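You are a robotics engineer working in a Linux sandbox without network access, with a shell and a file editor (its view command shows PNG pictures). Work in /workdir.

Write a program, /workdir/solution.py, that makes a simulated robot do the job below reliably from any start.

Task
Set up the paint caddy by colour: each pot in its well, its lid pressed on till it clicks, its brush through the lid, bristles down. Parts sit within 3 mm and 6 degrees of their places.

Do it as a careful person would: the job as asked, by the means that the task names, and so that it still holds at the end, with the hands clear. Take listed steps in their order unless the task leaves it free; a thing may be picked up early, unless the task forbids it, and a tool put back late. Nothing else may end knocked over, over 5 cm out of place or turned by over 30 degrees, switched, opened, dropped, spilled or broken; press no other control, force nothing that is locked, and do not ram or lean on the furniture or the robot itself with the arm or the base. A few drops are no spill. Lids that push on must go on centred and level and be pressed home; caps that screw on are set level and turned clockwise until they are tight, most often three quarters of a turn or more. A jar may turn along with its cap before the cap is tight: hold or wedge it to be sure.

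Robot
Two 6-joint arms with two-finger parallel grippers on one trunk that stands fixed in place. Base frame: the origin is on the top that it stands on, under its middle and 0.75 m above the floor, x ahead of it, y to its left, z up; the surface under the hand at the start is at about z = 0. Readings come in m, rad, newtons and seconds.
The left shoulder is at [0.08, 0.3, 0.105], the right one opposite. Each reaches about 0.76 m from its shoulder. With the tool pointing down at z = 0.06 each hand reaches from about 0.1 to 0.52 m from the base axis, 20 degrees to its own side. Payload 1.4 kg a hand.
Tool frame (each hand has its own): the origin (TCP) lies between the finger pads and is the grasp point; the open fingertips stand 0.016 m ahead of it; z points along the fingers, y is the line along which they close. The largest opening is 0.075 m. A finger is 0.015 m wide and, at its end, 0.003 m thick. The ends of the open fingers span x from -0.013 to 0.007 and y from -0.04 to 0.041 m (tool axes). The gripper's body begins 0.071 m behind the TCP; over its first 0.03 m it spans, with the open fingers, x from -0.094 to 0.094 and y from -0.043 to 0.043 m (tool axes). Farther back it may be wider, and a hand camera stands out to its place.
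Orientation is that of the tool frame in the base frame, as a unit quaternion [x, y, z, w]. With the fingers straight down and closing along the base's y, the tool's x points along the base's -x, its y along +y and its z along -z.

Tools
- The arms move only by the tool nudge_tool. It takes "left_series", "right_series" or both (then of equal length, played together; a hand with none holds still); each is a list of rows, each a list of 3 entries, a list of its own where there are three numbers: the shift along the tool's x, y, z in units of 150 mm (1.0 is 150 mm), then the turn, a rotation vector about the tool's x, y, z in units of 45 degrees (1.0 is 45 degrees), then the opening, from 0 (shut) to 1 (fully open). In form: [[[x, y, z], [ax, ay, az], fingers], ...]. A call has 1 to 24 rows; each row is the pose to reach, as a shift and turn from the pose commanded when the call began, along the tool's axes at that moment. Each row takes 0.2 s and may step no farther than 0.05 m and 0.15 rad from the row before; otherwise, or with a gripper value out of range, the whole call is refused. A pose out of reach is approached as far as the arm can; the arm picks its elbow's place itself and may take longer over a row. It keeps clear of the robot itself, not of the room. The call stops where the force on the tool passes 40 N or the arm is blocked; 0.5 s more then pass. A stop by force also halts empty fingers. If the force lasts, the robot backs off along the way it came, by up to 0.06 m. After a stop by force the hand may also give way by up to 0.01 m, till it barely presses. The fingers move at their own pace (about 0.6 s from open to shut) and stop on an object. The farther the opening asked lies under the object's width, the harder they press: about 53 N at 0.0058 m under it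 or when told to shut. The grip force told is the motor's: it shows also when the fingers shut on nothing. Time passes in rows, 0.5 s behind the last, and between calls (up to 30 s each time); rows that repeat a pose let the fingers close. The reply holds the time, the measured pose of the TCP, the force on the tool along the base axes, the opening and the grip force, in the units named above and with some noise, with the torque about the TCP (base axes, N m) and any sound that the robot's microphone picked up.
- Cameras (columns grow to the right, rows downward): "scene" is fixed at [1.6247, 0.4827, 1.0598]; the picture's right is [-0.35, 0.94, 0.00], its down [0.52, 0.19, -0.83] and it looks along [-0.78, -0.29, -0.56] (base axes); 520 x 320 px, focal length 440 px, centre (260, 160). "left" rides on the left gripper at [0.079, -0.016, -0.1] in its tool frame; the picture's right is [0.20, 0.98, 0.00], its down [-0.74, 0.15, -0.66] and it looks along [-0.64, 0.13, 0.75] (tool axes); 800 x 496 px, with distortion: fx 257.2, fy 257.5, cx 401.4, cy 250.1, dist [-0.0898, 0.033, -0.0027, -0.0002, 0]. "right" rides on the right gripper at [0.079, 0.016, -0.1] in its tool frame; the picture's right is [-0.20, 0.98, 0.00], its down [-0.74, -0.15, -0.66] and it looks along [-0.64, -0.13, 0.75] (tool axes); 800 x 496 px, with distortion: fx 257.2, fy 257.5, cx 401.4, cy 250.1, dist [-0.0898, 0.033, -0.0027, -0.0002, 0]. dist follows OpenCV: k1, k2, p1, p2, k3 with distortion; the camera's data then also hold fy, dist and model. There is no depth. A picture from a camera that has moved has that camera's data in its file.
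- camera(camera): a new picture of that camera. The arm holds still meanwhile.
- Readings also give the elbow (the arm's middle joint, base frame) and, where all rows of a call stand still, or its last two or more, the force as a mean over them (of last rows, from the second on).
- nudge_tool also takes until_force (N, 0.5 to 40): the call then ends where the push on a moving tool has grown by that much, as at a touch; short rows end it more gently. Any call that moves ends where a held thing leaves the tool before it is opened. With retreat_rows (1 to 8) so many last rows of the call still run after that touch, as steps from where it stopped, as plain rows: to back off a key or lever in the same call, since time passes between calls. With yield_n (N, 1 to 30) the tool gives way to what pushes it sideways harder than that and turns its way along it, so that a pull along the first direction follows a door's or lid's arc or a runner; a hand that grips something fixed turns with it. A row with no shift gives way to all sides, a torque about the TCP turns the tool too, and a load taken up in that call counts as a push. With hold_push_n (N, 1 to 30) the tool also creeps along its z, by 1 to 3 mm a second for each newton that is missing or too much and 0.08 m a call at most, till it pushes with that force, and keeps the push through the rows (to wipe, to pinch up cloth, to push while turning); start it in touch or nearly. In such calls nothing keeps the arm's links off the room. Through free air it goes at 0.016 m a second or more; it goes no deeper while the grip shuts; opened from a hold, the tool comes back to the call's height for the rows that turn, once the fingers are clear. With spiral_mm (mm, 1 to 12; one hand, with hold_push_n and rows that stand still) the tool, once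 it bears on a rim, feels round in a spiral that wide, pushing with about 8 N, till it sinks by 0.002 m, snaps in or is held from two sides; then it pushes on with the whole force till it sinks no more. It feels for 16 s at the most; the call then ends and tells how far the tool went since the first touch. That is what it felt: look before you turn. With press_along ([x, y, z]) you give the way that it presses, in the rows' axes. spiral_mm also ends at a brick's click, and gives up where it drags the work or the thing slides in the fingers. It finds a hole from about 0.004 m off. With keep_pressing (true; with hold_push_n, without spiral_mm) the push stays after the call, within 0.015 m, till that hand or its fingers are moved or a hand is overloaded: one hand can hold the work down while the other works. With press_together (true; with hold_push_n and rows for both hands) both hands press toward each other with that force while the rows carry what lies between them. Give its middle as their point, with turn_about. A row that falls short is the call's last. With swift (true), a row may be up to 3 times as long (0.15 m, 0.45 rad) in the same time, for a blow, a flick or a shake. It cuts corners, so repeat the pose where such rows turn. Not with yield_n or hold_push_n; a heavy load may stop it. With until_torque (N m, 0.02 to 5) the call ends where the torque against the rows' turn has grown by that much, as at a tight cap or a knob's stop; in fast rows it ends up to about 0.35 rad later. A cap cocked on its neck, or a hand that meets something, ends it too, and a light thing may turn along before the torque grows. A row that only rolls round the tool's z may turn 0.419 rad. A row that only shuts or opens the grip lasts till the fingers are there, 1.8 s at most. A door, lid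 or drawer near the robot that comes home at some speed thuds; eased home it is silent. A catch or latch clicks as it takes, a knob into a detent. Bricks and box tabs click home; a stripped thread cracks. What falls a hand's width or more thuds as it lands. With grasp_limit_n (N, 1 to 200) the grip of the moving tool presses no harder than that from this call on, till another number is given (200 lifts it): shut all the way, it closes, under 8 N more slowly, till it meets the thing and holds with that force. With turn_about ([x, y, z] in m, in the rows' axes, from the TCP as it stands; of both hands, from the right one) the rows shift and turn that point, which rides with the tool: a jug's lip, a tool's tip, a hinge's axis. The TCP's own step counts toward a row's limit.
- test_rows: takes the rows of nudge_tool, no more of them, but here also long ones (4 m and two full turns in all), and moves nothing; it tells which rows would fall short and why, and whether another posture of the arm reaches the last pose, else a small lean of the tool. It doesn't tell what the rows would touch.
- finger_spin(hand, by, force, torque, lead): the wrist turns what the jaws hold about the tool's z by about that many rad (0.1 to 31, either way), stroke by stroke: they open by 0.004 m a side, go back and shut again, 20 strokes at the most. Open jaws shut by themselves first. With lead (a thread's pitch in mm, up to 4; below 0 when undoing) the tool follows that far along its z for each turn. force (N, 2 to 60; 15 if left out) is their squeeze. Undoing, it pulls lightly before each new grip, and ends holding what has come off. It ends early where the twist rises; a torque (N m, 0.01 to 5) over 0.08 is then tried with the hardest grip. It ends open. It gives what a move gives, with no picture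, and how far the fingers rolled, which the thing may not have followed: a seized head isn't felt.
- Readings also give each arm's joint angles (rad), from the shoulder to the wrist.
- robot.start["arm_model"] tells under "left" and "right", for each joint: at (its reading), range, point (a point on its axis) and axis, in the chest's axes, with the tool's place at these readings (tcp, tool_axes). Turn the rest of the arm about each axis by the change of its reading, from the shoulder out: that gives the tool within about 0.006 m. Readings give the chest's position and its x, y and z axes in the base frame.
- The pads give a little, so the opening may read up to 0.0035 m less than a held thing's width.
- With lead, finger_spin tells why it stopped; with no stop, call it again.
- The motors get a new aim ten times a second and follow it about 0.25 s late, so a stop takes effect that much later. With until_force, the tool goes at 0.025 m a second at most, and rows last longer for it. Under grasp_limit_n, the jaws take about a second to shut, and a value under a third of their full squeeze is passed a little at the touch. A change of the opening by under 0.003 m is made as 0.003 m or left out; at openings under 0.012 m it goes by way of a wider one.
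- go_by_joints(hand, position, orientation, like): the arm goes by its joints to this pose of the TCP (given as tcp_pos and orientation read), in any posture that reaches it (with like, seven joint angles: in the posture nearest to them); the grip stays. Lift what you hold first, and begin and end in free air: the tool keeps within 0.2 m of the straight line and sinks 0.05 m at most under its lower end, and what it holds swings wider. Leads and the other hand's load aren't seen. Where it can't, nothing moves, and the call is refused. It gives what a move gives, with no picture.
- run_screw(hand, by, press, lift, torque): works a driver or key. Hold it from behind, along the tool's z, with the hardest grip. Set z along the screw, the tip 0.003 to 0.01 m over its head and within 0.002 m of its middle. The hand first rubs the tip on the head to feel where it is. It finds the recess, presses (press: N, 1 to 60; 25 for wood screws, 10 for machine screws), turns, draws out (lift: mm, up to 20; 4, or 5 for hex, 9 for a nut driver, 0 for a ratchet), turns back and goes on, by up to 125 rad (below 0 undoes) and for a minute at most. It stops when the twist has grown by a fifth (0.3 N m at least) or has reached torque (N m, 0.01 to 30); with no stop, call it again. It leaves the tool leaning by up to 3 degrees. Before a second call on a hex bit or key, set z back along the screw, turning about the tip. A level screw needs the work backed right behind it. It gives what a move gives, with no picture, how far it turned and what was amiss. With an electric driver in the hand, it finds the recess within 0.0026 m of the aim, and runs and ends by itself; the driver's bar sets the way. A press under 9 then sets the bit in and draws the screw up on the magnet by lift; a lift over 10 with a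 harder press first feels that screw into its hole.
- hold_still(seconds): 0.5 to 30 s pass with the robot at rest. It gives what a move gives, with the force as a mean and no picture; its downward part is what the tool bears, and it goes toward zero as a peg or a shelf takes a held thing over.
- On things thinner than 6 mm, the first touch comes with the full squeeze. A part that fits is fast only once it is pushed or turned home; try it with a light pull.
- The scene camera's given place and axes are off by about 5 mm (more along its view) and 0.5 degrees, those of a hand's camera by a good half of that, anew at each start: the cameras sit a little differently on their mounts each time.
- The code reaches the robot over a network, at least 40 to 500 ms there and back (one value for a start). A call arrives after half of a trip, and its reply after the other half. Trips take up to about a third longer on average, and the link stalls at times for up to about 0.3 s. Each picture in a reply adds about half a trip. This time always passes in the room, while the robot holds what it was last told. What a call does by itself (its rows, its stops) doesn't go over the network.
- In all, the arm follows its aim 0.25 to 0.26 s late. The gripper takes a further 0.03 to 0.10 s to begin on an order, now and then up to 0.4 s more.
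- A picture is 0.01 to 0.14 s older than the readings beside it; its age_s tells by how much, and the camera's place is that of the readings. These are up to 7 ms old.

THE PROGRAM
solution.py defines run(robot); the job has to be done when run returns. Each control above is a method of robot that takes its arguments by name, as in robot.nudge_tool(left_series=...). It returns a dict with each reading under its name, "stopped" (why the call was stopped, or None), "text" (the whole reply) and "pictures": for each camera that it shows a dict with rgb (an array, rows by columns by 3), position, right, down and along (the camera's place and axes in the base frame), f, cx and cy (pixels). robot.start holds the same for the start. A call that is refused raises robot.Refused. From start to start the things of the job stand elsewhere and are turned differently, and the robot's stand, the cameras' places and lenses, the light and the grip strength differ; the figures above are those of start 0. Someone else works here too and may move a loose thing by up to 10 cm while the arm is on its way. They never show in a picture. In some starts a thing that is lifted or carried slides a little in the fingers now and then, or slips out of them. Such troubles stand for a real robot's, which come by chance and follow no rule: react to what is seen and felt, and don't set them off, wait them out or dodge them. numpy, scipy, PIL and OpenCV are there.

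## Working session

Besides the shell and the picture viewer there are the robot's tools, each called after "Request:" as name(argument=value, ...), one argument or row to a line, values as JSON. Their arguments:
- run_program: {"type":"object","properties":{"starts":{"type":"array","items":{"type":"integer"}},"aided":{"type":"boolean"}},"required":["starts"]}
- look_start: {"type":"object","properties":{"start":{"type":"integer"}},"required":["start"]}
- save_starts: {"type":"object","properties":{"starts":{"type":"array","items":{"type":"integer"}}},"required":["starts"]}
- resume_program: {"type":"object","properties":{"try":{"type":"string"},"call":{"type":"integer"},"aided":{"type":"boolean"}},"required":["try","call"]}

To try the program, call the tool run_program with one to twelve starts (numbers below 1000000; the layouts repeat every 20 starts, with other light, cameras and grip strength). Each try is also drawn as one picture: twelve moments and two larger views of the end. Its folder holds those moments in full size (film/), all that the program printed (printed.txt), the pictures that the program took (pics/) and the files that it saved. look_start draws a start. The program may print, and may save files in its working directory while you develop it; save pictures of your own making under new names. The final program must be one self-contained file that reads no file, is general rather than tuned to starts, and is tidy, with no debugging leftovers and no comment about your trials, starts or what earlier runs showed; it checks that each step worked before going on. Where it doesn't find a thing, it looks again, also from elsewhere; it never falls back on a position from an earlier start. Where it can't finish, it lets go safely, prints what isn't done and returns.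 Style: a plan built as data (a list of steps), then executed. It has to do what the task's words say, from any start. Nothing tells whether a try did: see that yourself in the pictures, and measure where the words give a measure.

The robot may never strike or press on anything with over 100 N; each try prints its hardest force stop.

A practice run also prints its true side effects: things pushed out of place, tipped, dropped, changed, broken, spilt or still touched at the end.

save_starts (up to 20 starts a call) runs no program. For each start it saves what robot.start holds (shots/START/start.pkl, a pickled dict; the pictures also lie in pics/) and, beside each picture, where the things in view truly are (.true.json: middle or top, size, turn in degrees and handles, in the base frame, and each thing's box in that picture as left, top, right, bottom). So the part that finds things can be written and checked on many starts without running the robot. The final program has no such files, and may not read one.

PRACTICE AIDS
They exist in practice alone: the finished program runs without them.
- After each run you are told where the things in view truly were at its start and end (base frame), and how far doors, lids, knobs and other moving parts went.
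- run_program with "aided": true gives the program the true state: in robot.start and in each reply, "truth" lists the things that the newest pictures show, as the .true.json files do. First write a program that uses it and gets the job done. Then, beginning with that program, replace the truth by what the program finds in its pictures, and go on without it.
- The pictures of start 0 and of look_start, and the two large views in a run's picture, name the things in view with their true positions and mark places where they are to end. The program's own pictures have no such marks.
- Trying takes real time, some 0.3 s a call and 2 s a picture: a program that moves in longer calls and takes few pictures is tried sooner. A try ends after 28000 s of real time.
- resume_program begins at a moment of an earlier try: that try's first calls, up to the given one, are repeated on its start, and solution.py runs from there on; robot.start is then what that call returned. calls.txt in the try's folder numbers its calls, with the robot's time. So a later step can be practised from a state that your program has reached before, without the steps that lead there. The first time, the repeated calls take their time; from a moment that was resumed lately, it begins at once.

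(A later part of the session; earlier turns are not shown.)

```bash
cd /workdir; cat src/b_vision.py
```

```text
# ---------------------------------------------------------------- seeing

def camera_pose(picture):
    axes = np.transpose([picture["right"], picture["down"], picture["along"]])
    return pose(picture["position"], Rotation.from_matrix(axes).as_matrix())


def colour_labels(image):
    hue, strength, light = cv2.split(cv2.cvtColor(cv2.GaussianBlur(image, (0, 0), 0.7) / 255, cv2.COLOR_RGB2HSV))
    hue = np.where(hue > 330, hue - 360, hue)
    orange = ((hue < 26) & (strength > 0.33)) | ((hue < 33) & (strength > 0.68) & (light > 0.85))
    yellow = (hue > 38) & (hue < 75) & (strength > np.where(hue > 46, 0.33, 0.55))
    tests = [(hue < 9) & (strength > 0.3), (hue > 10) & orange, yellow,
             (hue > 95) & (hue < 165) & (strength > 0.2), (hue > 200) & (hue < 240) & (strength > 0.25),
             (hue > 248) & (hue < 305) & (strength > 0.18)]
    return np.select([test & (light > 0.04) for test in tests], range(6), PLAIN).astype(np.uint8)


class Fit:
    """The motion that brings a model onto the picture, its covariance, and how well the model then matches."""

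    def __init__(self, motion, doubt, matched, visible, total):
        self.motion, self.doubt, self.matched = motion, doubt, matched
        self.support = matched / max(visible, 1)
        self.coverage = visible / max(total, 1)

    def good(self, support=0.7, coverage=0.35):
        return self.support >= support and self.coverage >= coverage and self.matched >= 20


class View:
    """A picture from a hand camera; eye is the camera's pose."""

    def __init__(self, picture, eye):
        rgb = picture["rgb"].astype(np.float32)
        rows, columns = rgb.shape[:2]
        gripper = rgb[int(0.81 * rows):int(0.95 * rows), int(0.4 * columns):int(0.6 * columns)]
        grey = gripper.mean((0, 1)) * (0.96, 1, 0.975)
        self.image = rgb * (grey[1] / grey).astype(np.float32)
        self.labels = colour_labels(self.image)
        clipped = (cv2.GaussianBlur(rgb, (0, 0), 0.7) > 240).sum(2)
        pale = self.image.min(2) > 0.7 * self.image.max(2)
        self.glare = clipped > pale  # overexposed: it may be of any colour
        self.labels[:2] = self.labels[-2:] = self.labels[:, :2] = self.labels[:, -2:] = BLIND
        self.focal = np.array([picture["f"], picture.get("fy", picture["f"])])
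        self.centre = np.array([picture["cx"], picture["cy"]])
        self.distortion = picture.get("dist", np.zeros(5))
        self.eye, self.anchored = eye, False

    def pixels(self, points, eye=None):
        eye = self.eye if eye is None else eye
        local = (points - eye[:3, 3]) @ eye[:3, :3]
        flat = np.clip(local[..., :2] / np.maximum(local[..., 2:], 1e-6), -4, 4)
        flat[local[..., 2] < 0.01] = 4
        x, y = flat[..., 0], flat[..., 1]
        k1, k2, p1, p2, k3 = self.distortion
        r = x * x + y * y
        skew = np.stack([2 * p1 * x * y + p2 * (r + 2 * x * x), p1 * (r + 2 * y * y) + 2 * p2 * x * y], -1)
        return (flat * (1 + r * (k1 + r * (k2 + r * k3)))[..., None] + skew) * self.focal + self.centre

    def label_at(self, pixels):
        """The pixels' labels, and whether they glare."""
        at = np.clip(np.rint(pixels), 0, np.array(self.labels.shape[::-1]) - 1).astype(int)
        labels = self.labels[at[..., 1], at[..., 0]]
        return labels, self.glare[at[..., 1], at[..., 0]] & (labels != BLIND)

    def cover_fingers(self, mount, opening):
        for hull in FINGER_HULLS:
            pair = [(hull + [0, opening / 2, 0]) * [1, side, 1] for side in (-1, 1)]
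            for corners in pair if opening > 0.02 else [np.vstack(pair)]:  # a narrow gap lies in deep shade
                shape = cv2.convexHull(np.rint(self.pixels(corners, mount)).astype(np.int32))
                cv2.fillConvexPoly(self.labels, shape, BLIND)
                cv2.polylines(self.labels, [shape], True, BLIND, 3)
        self.labels[int(0.75 * len(self.labels)):] = BLIND

    def edges(self, pixels, normals, colours, window):
        """How far along each normal the colour ends, whether it does, and whether that can be told."""
        offsets = np.arange(-window - 2, window + 2.01, 0.5)
        line = (pixels[:, None] + offsets[:, None] * normals[:, None]).astype(np.float32)
        values = cv2.remap(self.image, line[..., 0], line[..., 1], cv2.INTER_LINEAR)
        labels, glare = self.label_at(line)
        own = labels == colours[:, None]
        hue = unit((values * own[..., None]).sum(1, keepdims=True))
        values = values - 0.7 * hue * dot(values, hue)[..., None]  # shading counts less than a change of colour
        slope = np.linalg.norm(values[:, 6:-2] - values[:, 2:-6], axis=2)
        ends = (own | glare)[:, :-8] & ~own[:, 8:] & (labels[:, 8:] != BLIND)
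        score = slope * ends * np.where(glare[:, 8:], 0.15, 1)
        rows, best = np.arange(len(pixels)), np.clip(score.argmax(1), 2, slope.shape[1] - 3)
        best += np.stack([slope[rows, best + k] for k in (-1, 0, 1)]).argmax(0) - 1
        before, peak, after = (slope[rows, best + k] for k in (-1, 0, 1))
        fine = np.clip((after - before) / (2 * np.maximum(2 * peak - before - after, 1e-6)), -1, 1)
        inside, outside = len(offsets) // 2 - 5, len(offsets) // 2 + 5
        telling = (own | (labels == PLAIN) & ~glare)[:, inside] & (~own & (labels != BLIND))[:, outside]
        return offsets[4:-4][best] + 0.5 * fine, score.max(1) > 2, telling

    def align(self, things, pivot, spread, solids, windows=(10, 5, 3, 3), above=-1.0):
        """Fit the outlines of rigidly joined things, which may turn and shift by about spread in the frame pivot."""
        axes = block_diag(pivot[:3, :3], pivot[:3, :3], 1)
        values, prior = np.zeros(7), axes @ np.diag(np.r_[spread, SWELL] ** -2.0) @ axes.T
        step, swell = values[:6], values[6:]
        about, eye = pose(pivot[:3, 3]), self.eye[:3, 3]
        for window in windows:
            motion = moved(about, step) @ inverse(about)
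            parts = [outline(t.kind, (motion @ t.frame)[None], eye, 64) for t in things]
            points, outward = (np.concatenate([part[k][part[2]] for part in parts]) for k in (0, 1))
            colours = np.concatenate([np.full(p[2].sum(), COLOURS.index(t.colour)) for p, t in zip(parts, things)])
            points = carry(inverse(motion), points)
            total = (points[:, 2] > above).sum()
            keep = ~solids.hide(eye, points) & (points[:, 2] > above)
            points, outward, colours = points[keep], outward[keep], colours[keep]
            if len(points) < 8:
                return Fit(np.eye(4), np.eye(6), 0, 0, 1)
            now = carry(motion, points)
            start, tangent = self.pixels(now), unit(np.cross(outward, now - eye))
            normals = unit(self.pixels(now + 1e-4 * tangent) - start)[:, ::-1] * (1, -1)
            normals *= np.sign(dot(normals, self.pixels(now + 1e-4 * outward) - start))[:, None]
            offsets, found, telling = self.edges(start, normals, colours, window)
            for _ in range(4):
                now = carry(moved(about, step) @ inverse(about), points)
                here = self.pixels(now)
                miss = offsets - dot(here - start, normals) - swell
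                slope = np.stack([dot(self.pixels(now + e) - here, normals) for e in 1e-5 * np.eye(3)], 1) / 1e-5
                jacobian = np.c_[np.cross(now - pivot[:3, 3] - step[3:], slope), slope, np.ones(len(now))]
                weight = found / (1 + (miss / (0.2 * window)) ** 2)
                information = jacobian.T @ (jacobian * weight[:, None])
                values += np.linalg.solve(information + prior, jacobian.T @ (weight * miss) - prior @ values)
        matched = found & (np.abs(miss) < 1.2)
        self.drawn = getattr(self, "drawn", []) + [(here, matched, telling | matched)]  # dbg
        self.swell = swell[0]  # dbg
        doubt = np.linalg.inv(information + prior)[:6, :6]
        return Fit(moved(about, step) @ inverse(about), doubt, matched.sum(), (telling | matched).sum(), total)

    def votes(self, kind, colour, frames, above=-1.0):
        """For each frame, from -1 to 1, how well the colour's pixels agree with the thing being there."""
        points, outward, valid = outline(kind, frames, self.eye[:3, 3], 16)
        valid = valid & (points[..., 2] > above)
        (inside, glare), (outside, _) = (self.label_at(self.pixels(points + d * outward)) for d in (-0.003, 0.003))
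        own = COLOURS.index(colour)
        agree = (inside == own) & (outside != own) & (outside != BLIND)
        return ((agree & valid).sum(1) - ((inside == PLAIN) & ~glare & valid).sum(1)) / np.maximum(valid.sum(1), 1)

    def ring_grids(self):
        """Sets of six discs, one of each colour, that lie as the wells do; the likeliest first."""
        cell = 0.004
        grid = spots(cell, CADDY_TOP)
        labels = self.label_at(self.pixels(grid))[0]
        radius = np.hypot(*np.mgrid[-14:15, -14:15]) * cell
        disc, rim = radius < 0.032, (radius > 0.042) & (radius < 0.054)
        kernel = (disc / disc.sum() - rim / rim.sum()).astype(np.float32)
        discs = []
        for own in range(6):
            match = cv2.filter2D((labels == own).astype(np.float32), -1, kernel, borderType=cv2.BORDER_CONSTANT)
            for _ in range(3):
                _, best, _, (column, row) = cv2.minMaxLoc(match)
                if best > 0.5:
                    discs.append((own, grid[row, column]))
                cv2.circle(match, (column, row), 12, 0, -1)
        grids = []
        for (_, a), (_, b), (_, c) in itertools.permutations(discs, 3):
            along, across = b - a, c - a
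            lengths = np.linalg.norm([along, across], axis=1)
            if np.abs(lengths - WELL_PITCH).max() > 0.028 or np.cross(across, along)[2] < 0.85 * lengths.prod():
                continue
            wanted = np.array([a + i * across + j * along for i in range(2) for j in range(3)])
            misses = np.linalg.norm(wanted[:, None] - np.array([d[1] for d in discs]), axis=2)
            chosen = [discs[k] for k in misses.argmin(1)]
            if misses.min(1).max() < 0.028 and len({d[0] for d in chosen}) == 6:
                grids.append((misses.min(1).sum(), chosen))
        return [chosen for _, chosen in sorted(grids, key=lambda g: g[0])]


def finger_mount(views, mount, opening):
    """The camera's pose on the hand, shifted till the fingers' edges lie where the pictures show them."""
    share = np.linspace(0.08, 0.92, 12)[:, None]
    points = np.concatenate([(a + share * (b - a) + [0, opening / 2, 0]) * [1, side, 1]
                             for side in (-1, 1) for a, b in FINGER_EDGES])
    runs = np.diff(views[0].pixels(points, mount).reshape(6, 12, 2)[:, ::11], axis=1)
    normals = np.repeat(unit(runs[:, 0, ::-1] * (1, -1)), 12, axis=0)
    images = [cv2.GaussianBlur(np.log(view.image + 20), (0, 0), 1.0) for view in views]
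    best = np.zeros(3)
    for reach, fine in (((8, 8, 16), 1.0), ((1, 1, 2), 0.25)):
        steps = np.meshgrid(*(np.arange(-r, r + 0.01, fine * r / reach[0]) for r in reach))
        shifts = best + np.stack(steps, -1).reshape(-1, 3) / 1000 @ mount[:3, :3].T
        at = views[0].pixels(points - shifts[:, None], mount)
        score = 0
        for image in images:
            sides = [(at + d * normals).astype(np.float32) for d in (-1, 1)]
            one, other = (cv2.remap(image, s[..., 0], s[..., 1], cv2.INTER_LINEAR) for s in sides)
            score = score + np.sqrt(np.linalg.norm(one - other, axis=2)).mean(1)
        best = shifts[np.argmax(score)]
    return pose(best) @ mount
```

```bash
cd /workdir; cat src/c_arm.py
```

```text
# ---------------------------------------------------------------- the arms

class Arm:
    """One arm: its kinematics, what has been learnt of its errors, and its moves.

    The robot reads and is commanded in poses that are off by some degrees; true(joints) is the corrected pose.
    """

    JOINTS = [0, 1, 3, 4, 5, 6]
    TRAVEL = np.array([0.4, 0.35, 0.25, 0.2, 0.2, 0.1])  # metres that a radian of each joint counts for
    STIFFNESS = np.array([80, 80, 80, 40, 10, 10])  # N m a radian
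    # Joint offsets, sag of three joints, turn and shift of the tool, shift of the base.
    ERROR_SPREAD = np.array([0.02] + [0.04] * 5 + [0.05] * 3 + [0.01] * 3 + [0.003] * 3 + [0.002] * 3)

    def __init__(self, robot, name):
        self.robot, self.name = robot, name
        model, chest = robot.start["arm_model"][name], np.array(robot.start["chest position"])
        self.zero, self.limits, self.points, axes = (
            np.array(model[key], float)[self.JOINTS] for key in ("at", "range", "point", "axis"))
        self.points, self.axes = self.points + chest, unit(axes)
        self.tool = pose(model["tcp"] + chest, Rotation.from_matrix(np.transpose(model["tool_axes"])).as_matrix())
        wrist = self.points[5] + self.axes[5] * dot(self.points[4] - self.points[5], self.axes[5])
        self.wrist = carry(inverse(self.tool), wrist[None])
        self.links = np.linalg.norm(np.diff(np.vstack([self.points[1:4], wrist]), axis=0), axis=1)
        self.angles_at_zero = self.angles(self.tool)
        self.signs = np.sign(np.diag(self.angles(self.chain(self.zero + 0.01 * np.eye(6))[0]) - self.angles_at_zero))
        self.side = np.sign(self.points[0, 1])
        self.foot = Solids([POLE, (pose(self.points[0] * (1, 1, 0) - (0.028, 0, 0)), FOOT_HALF, False)])
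        self.errors, self.offset, self.sightings = np.zeros(len(self.ERROR_SPREAD)), np.eye(4), []
        self.held, self.in_hand, self.jolted = None, None, False
        self.grip, self.clicks = FULL_OPENING, 0
        self.note(robot.start)
        self.command, self.shunned = self.reading, np.empty((0, 6))
        self.mount = self.given_mount = inverse(self.reading) @ camera_pose(robot.start["pictures"][name])

    def chain(self, joints):
        """The tool's pose and the joints' places."""
        frame, places = np.eye(4), []
        for k, (point, axis) in enumerate(zip(self.points, self.axes)):
            spin = turn(np.multiply.outer(joints[..., k] - self.zero[k], axis))
            frame = frame @ pose(point - spin @ point, spin)
            places.append(carry(frame, point[None])[..., 0, :])
        return frame @ self.tool, np.stack(places, -2)

    def angles(self, frames):
        """The joints' angles but for their zeros and signs; NaN out of reach."""
        wrist = carry(frames, self.wrist)[..., 0, :] - self.points[0]
        heading = np.arctan2(wrist[..., 1], wrist[..., 0])
        axes = turn(np.multiply.outer(-heading, UP)) @ frames[..., :3, :3]
        pitch = np.arctan2(axes[..., 0, 2], -axes[..., 2, 2]) - np.pi / 2
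        shoulder = self.points[1] - self.points[0]
        out = np.hypot(wrist[..., 0], wrist[..., 1]) - np.hypot(*shoulder[:2]) - self.links[2] * np.cos(pitch)
        up = wrist[..., 2] - shoulder[2] - self.links[2] * np.sin(pitch)
        upper, fore = self.links[:2]
        cosine = (out ** 2 + up ** 2 - upper ** 2 - fore ** 2) / (2 * upper * fore)
        bend = np.arccos(np.where(np.abs(cosine) < 1, cosine, np.nan))
        rise = np.arctan2(up, out) + np.arctan2(fore * np.sin(bend), upper + fore * np.cos(bend))
        hinge = np.stack([np.sin(pitch), 0 * pitch, -np.cos(pitch)], -1)
        roll = np.arctan2(dot(hinge, axes[..., 1]), dot(hinge, axes[..., 0]))
        return np.stack([heading, rise, bend, pitch - rise + bend, np.arcsin(axes[..., 1, 2]), roll], -1)

    def joints_for(self, readings):
        return self.zero + self.signs * (self.angles(readings) - self.angles_at_zero)

    def modelled(self, joints, errors):
        tool, places = self.chain(joints)
        middle = (tool[..., None, :3, 3] + places[..., 3:4, :]) / 2
        lever = np.linalg.norm(middle[..., :2] - self.points[0, :2], axis=-1) - np.linalg.norm(
            places[..., 1:4, :2] - self.points[0, :2], axis=-1)
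        joints = joints + errors[:6]
        joints[..., 1:4] += errors[6:9] * lever
        return pose(errors[15:]) @ self.chain(joints)[0] @ pose(errors[12:15], turn(errors[9:12]))

    def misses(self, errors, caddy):
        """How badly these errors explain the sightings of the caddy."""
        joints, eyes, seen, weights = (np.array(part) for part in zip(*self.sightings))
        expected = eyes @ inverse(self.modelled(joints, errors) @ self.mount) @ caddy
        return np.r_[np.ravel(weights @ step_to(expected, seen)[..., None]), errors / self.ERROR_SPREAD]

    def true(self, joints):
        return self.offset @ self.modelled(joints, self.errors)

    def solve(self, goals, margin=0.1):
        """The joints that truly bring the tool to the goals, and whether they keep clear of their limits."""
        readings, lost = goals, False
        for _ in range(4):
            joints = self.joints_for(readings)
            lost = np.isnan(joints).any(-1)
            joints = np.where(lost[..., None], self.zero, joints)
            better = readings @ inverse(self.true(joints)) @ goals
            readings = np.where(lost[..., None, None], readings, better)
        room = np.minimum(joints - self.limits[:, 0], self.limits[:, 1] - joints).min(-1)
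        return joints, ~lost & (room > margin) & (self.bend(joints) > 0.15 + 2 * margin)

    def bend(self, joints):
        """How far the elbow is from straight."""
        return (joints[..., 2] - self.zero[2]) * self.signs[2] + self.angles_at_zero[2]

    def balls(self, opening):
        """Balls (x, y, z, radius) that fill the hand."""
        boom = np.linspace((-0.01, 0, -0.11), self.mount[:3, 3] + (0.003, 0, -0.003), 7)
        fingers = [(FINGER_BALLS + [0, opening / 2, 0, 0]) * [1, side, 1, 1] for side in (-1, 1)]
        return np.vstack([*fingers, BODY_BALLS, np.c_[boom, [0.009] * 6 + [0.018]]])

    def leeway(self, joints, opening):
        """How far the hand is from what the robot reckons to be its own body, for each row of joints."""
        (tool, places), balls = self.chain(joints), self.balls(opening)
        hand, upper_arm = carry(tool, balls[:, :3]), np.linspace(places[:, 1], places[:, 2], 7, axis=1)
        own = distance(hand[:, :, None], upper_arm[:, None]).min(2) - 0.048
        return (np.minimum(own, self.foot.distance(hand) - 0.004) - balls[:, 3]).min(1)

    def clearance(self, joints, opening, solids, floor, loaded=True):
        """The least distance of the arm and its load from the solids, the floor and the robot, for each row."""
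        balls = self.balls(opening)
        if self.held and loaded:
            load = self.held.balls()
            balls = np.vstack([balls, np.c_[carry(self.in_hand, load[:, :3]), load[:, 3]]])
        hand, places = carry(self.true(joints), balls[:, :3]), self.chain(joints + self.errors[:6])[1]
        links = np.hstack([np.linspace(places[:, k], places[:, k + 1], 7, axis=1) for k in (1, 2)] + [places[:, 4:5]])
        near = np.minimum(solids.distance(hand), hand[..., 2] - floor) - balls[:, 3]
        return np.min([near.min(1), solids.distance(links).min(1) - 0.038, self.leeway(joints, opening)], axis=0)

    def note(self, reply):
        rotation = Rotation.from_quat(reply[f"{self.name}_orientation"]).as_matrix()
        self.posture = np.array(reply[f"{self.name}_joint angles"])
        self.read(pose(reply[f"{self.name}_tcp_pos"], rotation))
        self.opening = reply[f"{self.name}_finger_gap"]
        self.force = np.array(reply[f"{self.name}_ft_force"])
        self.clicks += any(sound in str(reply.get("heard")) for sound in ("snap", "click"))

    def read(self, reading):
        self.reading, self.joints = reading, self.joints_for(reading)
        if np.isnan(self.joints).any():
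            self.joints = self.posture[self.JOINTS]

    def picture(self):
        picture = self.robot.camera(camera=self.name)["pictures"][self.name]
        self.read(camera_pose(picture) @ inverse(self.given_mount))
        self.offset = np.eye(4)
        return View(picture, self.here @ self.mount)

    def holding(self):
        dbg("gap %.1f" % mm(self.opening))
        return -0.006 < self.opening - 2 * self.held.radius < 0.003

    @property
    def here(self):
        return self.true(self.joints)

    def take_up(self):
        """Make the robot's command a known one: at the start, and after a stop."""
        self.command = raised(self.reading, 0.004)
        orientation = Rotation.from_matrix(self.command[:3, :3]).as_quat()
        with suppress(self.robot.Refused):
            self.note(self.robot.go_by_joints(hand=self.name, position=self.command[:3, 3].tolist(),
                                              orientation=orientation.tolist(), like=self.posture.tolist()))

    def play(self, commands):
        """Go through poses in the robot's own terms."""
        while len(commands):
            part, commands = np.array(commands[:24]), commands[24:]
            steps = step_to(inverse(self.command) @ part, np.eye(4))
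            rows = [[(s[3:] / 0.15).tolist(), (s[:3] / (np.pi / 4)).tolist(), self.grip / FULL_OPENING] for s in steps]
            reply = self.robot.nudge_tool(**{f"{self.name}_series": rows})
            self.note(reply)
            self.command = part[-1]
            if reply["stopped"] or "out of reach" in reply["text"]:
                self.take_up()
                raise Trouble(f"the {self.name} arm was stopped: {reply['stopped'] or 'out of reach'}")

    def aim(self, command, pace=0.015):
        """Move the command in a straight line."""
        step = step_to(command, self.command)
        count = int(np.ceil(max(np.linalg.norm(step[3:]) / pace, np.linalg.norm(step[:3]) / 0.08, 1e-9)))
        self.play(moved(self.command, np.outer(np.arange(1, count + 1) / count, step)))

    def joints_at(self, goal):
        joints, reachable = self.solve(goal, margin=0.0)
        if not reachable:
            raise Trouble(f"the {self.name} arm can't reach")
        return joints

    def glide(self, goal):
        """Move straight to a true pose, give or take the lag of the joints."""
        self.aim(self.chain(self.joints_at(goal))[0])

    def levers(self, joints, point):
        """How a point of the hand moves with each joint."""
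        places = carry(self.true(joints[..., None, :] + 1e-4 * np.eye(7, 6)), point[None])[..., 0, :]
        return (places[..., :6, :] - places[..., 6:, :]) / 1e-4

    def creep(self, goal, point=UP * 0, aside=(0, 0)):
        """Take a short step to a true pose, keeping the lag of the joints so that it cancels.

        On the way a point of the hand is shifted aside, without the shoulder, which sticks the most.
        """
        step = self.joints_at(goal) - self.joints
        step[[0, 2, 3]] += np.linalg.solve(self.levers(self.joints, point)[[0, 2, 3]].T, (*aside, 0))
        lag = self.joints_for(self.command) - self.joints
        lag[(lag * step < 0) & (np.abs(step) > (0.001, 0.004, 0.004, 0.004, 0.004, 0.004))] = 0
        self.aim(self.chain(self.joints + lag + step)[0], pace=0.012)

    def pressing(self, joints, point, force):
        """The aims of the springy joints that push a point of the hand straight down with this force."""
        return joints - force * self.levers(joints, point)[..., 2] / self.STIFFNESS

    def press(self, point, force):
        self.aim(self.chain(self.pressing(self.joints, point, force))[0], pace=0.006)

    def follow(self, route):
        """Go through the joint angles of a route, easing in and out at each of them."""
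        commands = []
        for start, end in zip(route, route[1:]):
            poses = self.chain(np.linspace(start, end, 21))[0]
            steps = step_to(poses[1:], poses[:-1])
            need = max(np.linalg.norm(steps[:, 3:], axis=1).max() / 0.026,
                       np.linalg.norm(steps[:, :3], axis=1).max() / 0.08)
            share = np.linspace(0, 1, int(20 * need) + 3)[1:]
            share = share - 0.5 * np.sin(2 * np.pi * share) / (2 * np.pi)
            commands += list(self.chain(start + np.outer(share, end - start))[0])
        self.play(commands + commands[-1:])

        self.grip = opening
        try:
            self.play([self.command])
        except Trouble:
            self.play([self.command])  # from where it has stopped

    def postures(self, azimuths, radii, heights, turns, tilts):
        """The reachable ones of all such postures; angles are in degrees and count toward the other arm."""
        mixes = itertools.product(azimuths, radii, heights, turns, tilts)
        azimuth, radius, height, swing, tilt = np.transpose(list(mixes))
        azimuth, yaw = -self.side * np.radians([azimuth, azimuth + swing])
        places = np.c_[self.points[0, :2] + radius[:, None] * np.c_[np.cos(azimuth), np.sin(azimuth)], height]
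        joints, reachable = self.solve(pose(places, pointing(yaw, np.radians(tilt))))
        return joints[reachable]

    def sees(self, joints, points):
        """Which of the points lie in the clear part of the picture, for each row of joints."""
        local = carry(inverse(self.true(joints) @ self.mount), points)
        x, y = local[..., 0] / local[..., 2], local[..., 1] / local[..., 2]
        ahead = (local[..., 2] > 0) & (np.linalg.norm(local, axis=-1) < SIGHT)
        return ahead & (np.abs(x) < 1.1) & (y > -0.8) & (y < -0.15)

    def rate(self, tools, lift, opening, solids, force):
        """The cost of working and pressing at each of the tool poses, coming from and leaving to lift above it."""
        joints, reachable = self.solve(backed(tools[..., None, :, :], np.linspace(0, lift, 4)))
        reachable = reachable.all(-1)
        costs, joints = np.full(reachable.shape, np.inf), joints[reachable]
        if len(joints):
            room = self.clearance(joints.reshape(-1, 6), opening, solids, MAT - 0.012, False).reshape(-1, 4).min(1)
            pressed = self.pressing(joints[:, 0], PINCH, force)
            room = np.minimum(room, self.leeway(pressed, opening) + 0.004)
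            joints = np.hstack([joints, pressed[:, None]])
            wrist = joints[:, 0, 4:] - self.limits[4:].mean(1)
            end = np.minimum(joints - self.limits[:, 0], self.limits[:, 1] - joints).min((1, 2))
            bend = self.bend(joints).min(1)
            strain = dot(wrist, wrist * (2.0, 0.4)) + 0.05 / np.maximum(end, 1e-3) + 0.3 / bend ** 2
            strain += 3 * (distance(joints[:, :1], self.shunned) < 0.3).sum(1)
            costs[reachable] = np.where(room > 0.004, 0.04 / np.clip(room, 0.004, 0.02) + strain, np.inf)
        return costs

    def route(self, goal, solids, floor):
        """Joint angles to go through on a clear way to the goal."""
        def room(joints):
            return self.clearance(joints, max(self.opening, self.grip), solids, floor)

        def clear(a, b):
            length = distance(*self.true(np.array([a, b]))[:, :3, 3]) + 0.1 * np.abs(b - a).max()
            joints = np.linspace(a, b, int(length / 0.014) + 3)
            from_ends = distance(self.true(joints)[:, None, :3, 3], self.true(ends)[:, :3, 3])
            return (room(joints) > np.minimum((at_ends + 0.15 * from_ends).min(1), 0.018)).all()

        ends = np.array([self.joints, goal])
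        at_ends = np.minimum(room(ends), 0.018) - 0.003
        if clear(*ends):
            return ends
        random = np.random.default_rng(0)
        for scatter in (0.15, 0.3, 0.5):
            vias = ends[0] + np.outer(random.uniform(-0.2, 1.2, 500).clip(0, 1), ends[1] - ends[0])
            vias += scatter * random.normal(size=vias.shape) * (0.7, 1, 1, 1, 0.5, 0.5)
            vias = vias[((vias > self.limits[:, 0] + 0.1) & (vias < self.limits[:, 1] - 0.1)).all(1)]
            vias = vias[self.bend(vias) > 0.35]
            nodes = np.vstack([ends, vias[room(vias) > 0.022][:90]])
            costs = distance(nodes[:, None] * self.TRAVEL, nodes * self.TRAVEL) + 0.05
            checked = set()
            for _ in range(250):
                lengths, onward = dijkstra(costs, indices=1, return_predecessors=True)
                if np.isinf(lengths[0]):
                    break
                path = [0]
                while path[-1] != 1:
                    path.append(onward[path[-1]])
                for a, b in zip(path, path[1:]):
                    if (a, b) not in checked and not clear(nodes[a], nodes[b]):
                        costs[a, b] = costs[b, a] = 0
                        break
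                    checked.add((a, b))
                else:
                    return nodes[path]
        raise Trouble(f"no clear way for the {self.name} arm")
```

```bash
cd /workdir; cat src/c2_table.py
```

```text
# ---------------------------------------------------------------- the table

class Table:
    """What is known of the caddy and the parts, and how pictures add to it."""

    def __init__(self):
        self.caddy, self.layout, self.sleeves = None, None, {}
        self.parts = {(kind, colour): Thing(kind, colour) for kind in KINDS for colour in COLOURS}

    def rings(self, caddy, layout=None):
        return [Thing("ring", colour, caddy @ pose(well)) for colour, well in zip(layout or self.layout, WELLS)]

    def landmarks(self):
        return self.rings(self.caddy) + [t for t in self.parts.values() if t.kind == "lid" and self.home(t)]

    def seat(self, thing):
        """Where the foot of a part belongs: in the middle of its well, a lid half way from there to its pot."""
        middle, pot = carry(self.caddy, WELLS)[self.layout.index(thing.colour)], self.parts["pot", thing.colour]
        if thing.kind == "lid" and self.home(pot):
            middle = (middle + pot.middle) / 2
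        return np.r_[middle[:2], SEAT[thing.kind]]

    def home(self, thing):
        if not thing.sure or (thing.kind == "lid" and not thing.clicked):
            return False
        ends = np.outer([0, thing.height], UP)
        tolerance = np.interp(thing.placings, (2, 5), (0.003, 0.005)) if thing.kind == "brush" else 0.005
        return distance(carry(thing.frame, ends), self.seat(thing) + ends).max() < tolerance and lean(thing.frame) < 3.5

    def beneath(self, thing):
        """The parts that have to be home before this one."""
        return [self.parts[kind, thing.colour] for kind in KINDS[:KINDS.index(thing.kind)]]

    def solids(self, thing=None, sleeves=True):
        """All that may be in the way of handling or seeing a part."""
        if self.caddy is None:
            return Solids([POLE])
        others = [t for t in self.parts.values() if t.frame is not None and t is not thing]
        alike = [t for t in others + self.rings(self.caddy) if thing and t.colour == thing.colour]
        others = [t for t in others if t not in alike] + list(self.sleeves.values()) * sleeves
        fixed = [POLE, (raised(self.caddy, -CADDY_HALF[2]), CADDY_HALF, False)]
        return Solids(fixed + [t.solid() for t in others], [t.solid() for t in alike])

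    def spot_caddy(self, view):
        """The caddy's pose as the picture has it, found from nothing but the rings' colours.

        Lids may lie beside it as if they were a row of wells, so each ring has to match.
        """
        for discs in view.ring_grids()[:8]:
            layout, centres = [COLOURS[d[0]] for d in discs], np.array([d[1] for d in discs])
            if self.layout not in (None, layout):
                continue
            across = centres[3:].mean(0) - centres[:3].mean(0)
            frame = pose(centres.mean(0), turn(UP * np.arctan2(across[1], across[0])))

            def misses(step):
                wells = carry(moved(frame, step), WELLS)
                return np.r_[np.ravel(view.pixels(wells) - view.pixels(centres)), 3 * step / LOOSE]

            frame = moved(frame, least_squares(misses, np.zeros(6), x_scale=LOOSE).x)
            fit = view.align(self.rings(frame, layout), frame, LOOSE, Solids([POLE]))
            frame = fit.motion @ frame
            each = [view.align([ring], frame, SLACK, Solids([POLE]), (3,)) for ring in self.rings(frame, layout)]
            dbg("spot", layout, desc(frame), fit, each)
            if fit.good(0.85, 0.6) and lean(frame) < 10 and all(ring.good(0.3, 0.3) for ring in each):
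                self.layout = layout
                return frame
        return None

    def sight(self, arm, joints, view, guess):
        """Note where the picture has the caddy, as evidence of the arm's errors."""
        marks = self.landmarks() if guess is self.caddy else self.rings(guess)
        fit = view.align(marks, guess, LOOSE / 5, self.solids() if guess is self.caddy else Solids([POLE]))
        dbg("sight", arm.name, fit, "off", mm(step_to(fit.motion @ guess, guess)))
        if not fit.good(0.7, 0.0):
            return False
        noise = fit.doubt + np.diag(SLACK ** 2)
        arm.sightings.append((joints, view.eye, fit.motion @ guess, np.linalg.cholesky(np.linalg.inv(noise)).T))
        return True

    def calibrate(self, arms):
        """Fit the errors of the arms and the caddy's place to all sightings."""
        def caddy(values):
            return pose((*values[:2], CADDY_TOP), turn(UP * values[2]))

        def misses(values):
            return np.concatenate([arm.misses(errors, caddy(values))
                                   for arm, errors in zip(arms, np.split(values[3:], len(arms)))])

        start = np.r_[self.caddy[:2, 3], np.arctan2(self.caddy[1, 0], self.caddy[0, 0])]
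        values = least_squares(misses, np.concatenate([start] + [arm.errors for arm in arms]), x_scale=0.01).x
        self.caddy = caddy(values)
        for arm, errors in zip(arms, np.split(values[3:], len(arms))):
            arm.errors = errors

    def anchor(self, arm, view):
        """Correct the arm's idea of its own pose by the rings and lids in view."""
        view.anchored = self.sight(arm, arm.joints, view, self.caddy)
        if view.anchored:
            arm.errors = least_squares(arm.misses, arm.errors, args=(self.caddy,), x_scale=0.01, loss="soft_l1").x
            view.eye = arm.here @ arm.mount
            arm.offset = inverse(view.align(self.landmarks(), arm.here, SLACK, self.solids(), (3, 3)).motion)
            view.eye = arm.here @ arm.mount

    def showing(self, kind, frame):
        """The shape that a part shows where it is, and the height below which it can't be seen."""
        if kind == "lid" or lean(frame) > 30:
            return kind, -1.0
        if self.on_caddy(frame[:3, 3]):
            return kind, MOUTH[kind] + 0.004
        return "stub" if kind == "brush" else kind, -1.0

    def on_caddy(self, points, margin=0.0):
        local = (points - self.caddy[:3, 3]) @ self.caddy[:3, :3]
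        return (np.abs(local[..., :2]) < np.add(CADDY_HALF[:2], margin)).all(-1)

    def match(self, view, thing, frame, spread, windows=(10, 5, 3, 3)):
        """The part's pose in the picture, from a guess at it, and the fit."""
        shape, above = self.showing(thing.kind, frame)
        fit = max((view.align([Thing(kind, thing.colour, frame)], pose(frame[:3, 3]), spread, self.solids(thing),
                              windows, above) for kind in [shape] + ["shaft"] * (shape == "brush")),
                  key=lambda fit: fit.matched)
        return fit.motion @ frame, fit

    def settle(self, view, thing, frame):
        """Like match, for a part that sits in its place."""
        return self.match(view, thing, frame, SEATED[thing.kind], (6, 4, 3, 3))

    def votes(self, view, thing, frames):
        shape, above = self.showing(thing.kind, frames[0])
        return view.votes(shape, thing.colour, frames, above)

    def locate(self, view, thing, guess):
        """Like match, but a part is taken to be in its place or upright on the mat unless it plainly isn't."""
        seat = self.seat(thing)
        if thing.kind == "brush" and lean(guess) < 30:
            if not self.on_caddy(guess[:3, 3]):
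                return self.match(view, thing, pose((*guess[:2, 3], MAT)), SLEEVED, (16, 10, 5, 3, 3))
            leaning = pose(seat, turn(LEANS))
            frames = [pose(seat), *leaning[self.votes(view, thing, leaning).argsort()[-3:]]]
            return max((self.settle(view, thing, frame) for frame in frames), key=lambda match: match[1].matched)
        if thing.clicked or distance(guess[:3, 3], seat) < 0.01:
            return self.settle(view, thing, pose(seat))
        frame, fit = self.match(view, thing, guess, FREE)
        foot = Thing(thing.kind, frame=frame if fit.good() else guess).middle * (1, 1, 0) + MAT * UP
        upright, check = self.match(view, thing, pose(foot), STANDING, (8, 4, 3))
        if fit.good(0.8) and (fit.matched > 1.12 * check.matched or not check.good()):
            return frame, fit
        return upright, check

    def search(self, views, thing, around, reach):
        """The pose of a part that stands on the mat within reach of a place, or None."""
        feet = spots(0.004, MAT).reshape(-1, 3)
        feet = feet[(distance(feet[:, :2], around[:2]) < reach) & ~self.on_caddy(feet, thing.radius - 0.006)]
        probes = [(0, 0, 0.11)] if thing.kind == "brush" else [(x, 0, thing.height / 2) for x in (-0.012, 0.012)]
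        own, others = COLOURS.index(thing.colour), self.solids(thing, sleeves=False)
        likely = np.array([distance(feet, view.eye[:3, 3]) < SIGHT for view in views])
        for view, hits in zip(views, likely):
            labels, glare = view.label_at(view.pixels(feet[hits, None] + probes))
            hits[hits] = (labels == own).any(1) & ((labels == own) | glare).all(1)
            hits[hits] = ~others.hide(view.eye[:3, 3], feet[hits] + np.mean(probes, axis=0))
        some = likely.any(0)
        some[some] = others.distance(feet[some] + UP * thing.height / 2) > thing.radius / 2
        if not some.any():
            return None
        frames, likely = pose(feet[some]), likely[:, some]
        votes = np.zeros(likely.shape)
        for view, hits, row in zip(views, likely, votes):
            if hits.any():
                row[hits] = self.votes(view, thing, frames[hits])
        score = votes.sum(0)
        for _ in range(3):
            best = score.argmax()
            foot = frames[best, :3, 3]
            if score[best] < -0.2:
                break
            worth = [(likely[k, best] + votes[k, best]) / distance(view.eye[:3, 3], foot)
                     for k, view in enumerate(views)]
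            frame, fit = self.locate(views[np.argmax(worth)], thing, frames[best])
            dbg("search", thing, mm(foot), votes[:, best], "->", desc(frame), fit)
            if fit.good(np.interp(score[best], (0.2, 0.4, 1.4, 1.5), (0.9, 0.75, 0.75, 0.6)), 0.6):
                return frame
            score[distance(frames[:, :3, 3], foot) < 0.02] = -np.inf
        return None

    def recheck(self, view, thing, guess):
        """Whether the picture shows the part about where it is guessed to be; one that is plainly gone is forgotten."""
        if self.on_caddy(guess[:3, 3]) and not view.anchored:
            return False
        frame, fit = self.locate(view, thing, guess)
        if self.on_caddy(guess[:3, 3]): dbg("check", thing, desc(pose(-self.seat(thing)) @ frame), fit)  # dbg
        if fit.good(0.6, 0.4):
            self.record(thing, frame)
            return True
        if fit.coverage > 0.5 and fit.support < 0.4 and not thing.clicked:
            if thing.frame is not None: dbg("GONE", thing, fit)  # dbg
            thing.forget()
        return False

    def verify(self, view, thing):
        """Whether a part is still home, as far as the picture can tell."""
        if view.anchored and self.home(thing):
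            fit = self.settle(view, thing, pose(self.seat(thing)))[1]
            dbg("verify", thing, fit)
            if fit.coverage > 0.5 and fit.support < 0.35:
                thing.forget()
        return self.home(thing)

    def track(self, view, around):
        """Check the loose parts near a place against the picture and seek the lost ones; gives those that it shows."""
        loose = [t for t in self.parts.values() if not self.home(t)]
        loose = [t for t in loose if t.kind != "brush" or not t.sure or distance(t.middle, around) < 0.02]
        seen = []
        for thing in loose:
            guess = thing.frame
            if guess is None and thing.last_seen is not None and self.on_caddy(thing.last_seen):
                guess = pose(self.seat(thing))
            if guess is not None and distance(guess[:2, 3], around[:2]) < NEAR and self.recheck(view, thing, guess):
                seen.append(thing)
        for thing in loose:
            if thing not in seen and not thing.clicked:
                frame = self.search([view], thing, around, NEAR if thing.sure else np.inf)
                if frame is not None:
                    self.record(thing, frame)
                    seen.append(thing)
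        return seen

    def record(self, thing, frame, sure=True):
        if thing.last_seen is not None and sure and distance(Thing(thing.kind, frame=frame).middle, thing.last_seen) > 0.008: dbg("MOVED", thing, mm(thing.last_seen), "->", desc(frame))  # dbg
        thing.frame = standing(frame[:3, 3], frame[:3, 2])
        thing.last_seen, thing.sure, thing.sought_from = thing.middle, sure, []
        if sure and thing.kind == "brush" and lean(frame) < 6 and not self.on_caddy(thing.middle):
            self.sleeves[thing.colour] = Thing("sleeve", frame=pose((*thing.middle[:2], MAT)))

    def measure_load(self, arm, view):
        """Measure how the held part sits in the fingers; gives whether that worked."""
        def match(frame):
            fit = view.align([Thing(thing.kind, thing.colour, frame)], pose(pinch[:3, 3], frame[:3, :3]),
                             spread, self.solids(thing), windows)
            dbg("load", thing, fit, "swell %.2f" % getattr(view, "swell", 0), "slip", mm(step_to(inverse(pinch) @ fit.motion @ frame @ inverse(arm.in_hand) @ pose(PINCH), np.eye(4))))
            return fit.motion @ frame, fit

        thing, pinch = arm.held, arm.here @ pose(PINCH)
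        spread = STEADY if thing.kind == "brush" and not arm.jolted else PINCHED
        windows = (20, 10, 5, 3, 3) if thing.kind == "brush" else (10, 5, 3, 3)
        frame, fit = match(arm.here @ arm.in_hand)
        if not fit.good(0.75, 0.25):
            slips = np.array([(0, a, 0, x, 0, z) for a in np.arange(-0.9, 0.91, 0.06)
                              for x in np.arange(-12, 13, 3) / 1000 for z in np.arange(-12, 25, 3) / 1000])
            frames = pinch @ moved(np.eye(4), slips) @ pose(-PINCH) @ arm.in_hand
            slid, check = match(frames[view.votes(thing.kind, thing.colour, frames).argmax()])
            if check.good(0.6, 0.25) and check.matched > 1.3 * fit.matched:
                frame, fit = slid, check
        if not fit.good(0.5, 0.25):
            return False
        thing.frame, arm.in_hand = frame, inverse(arm.here) @ frame
        return True
```

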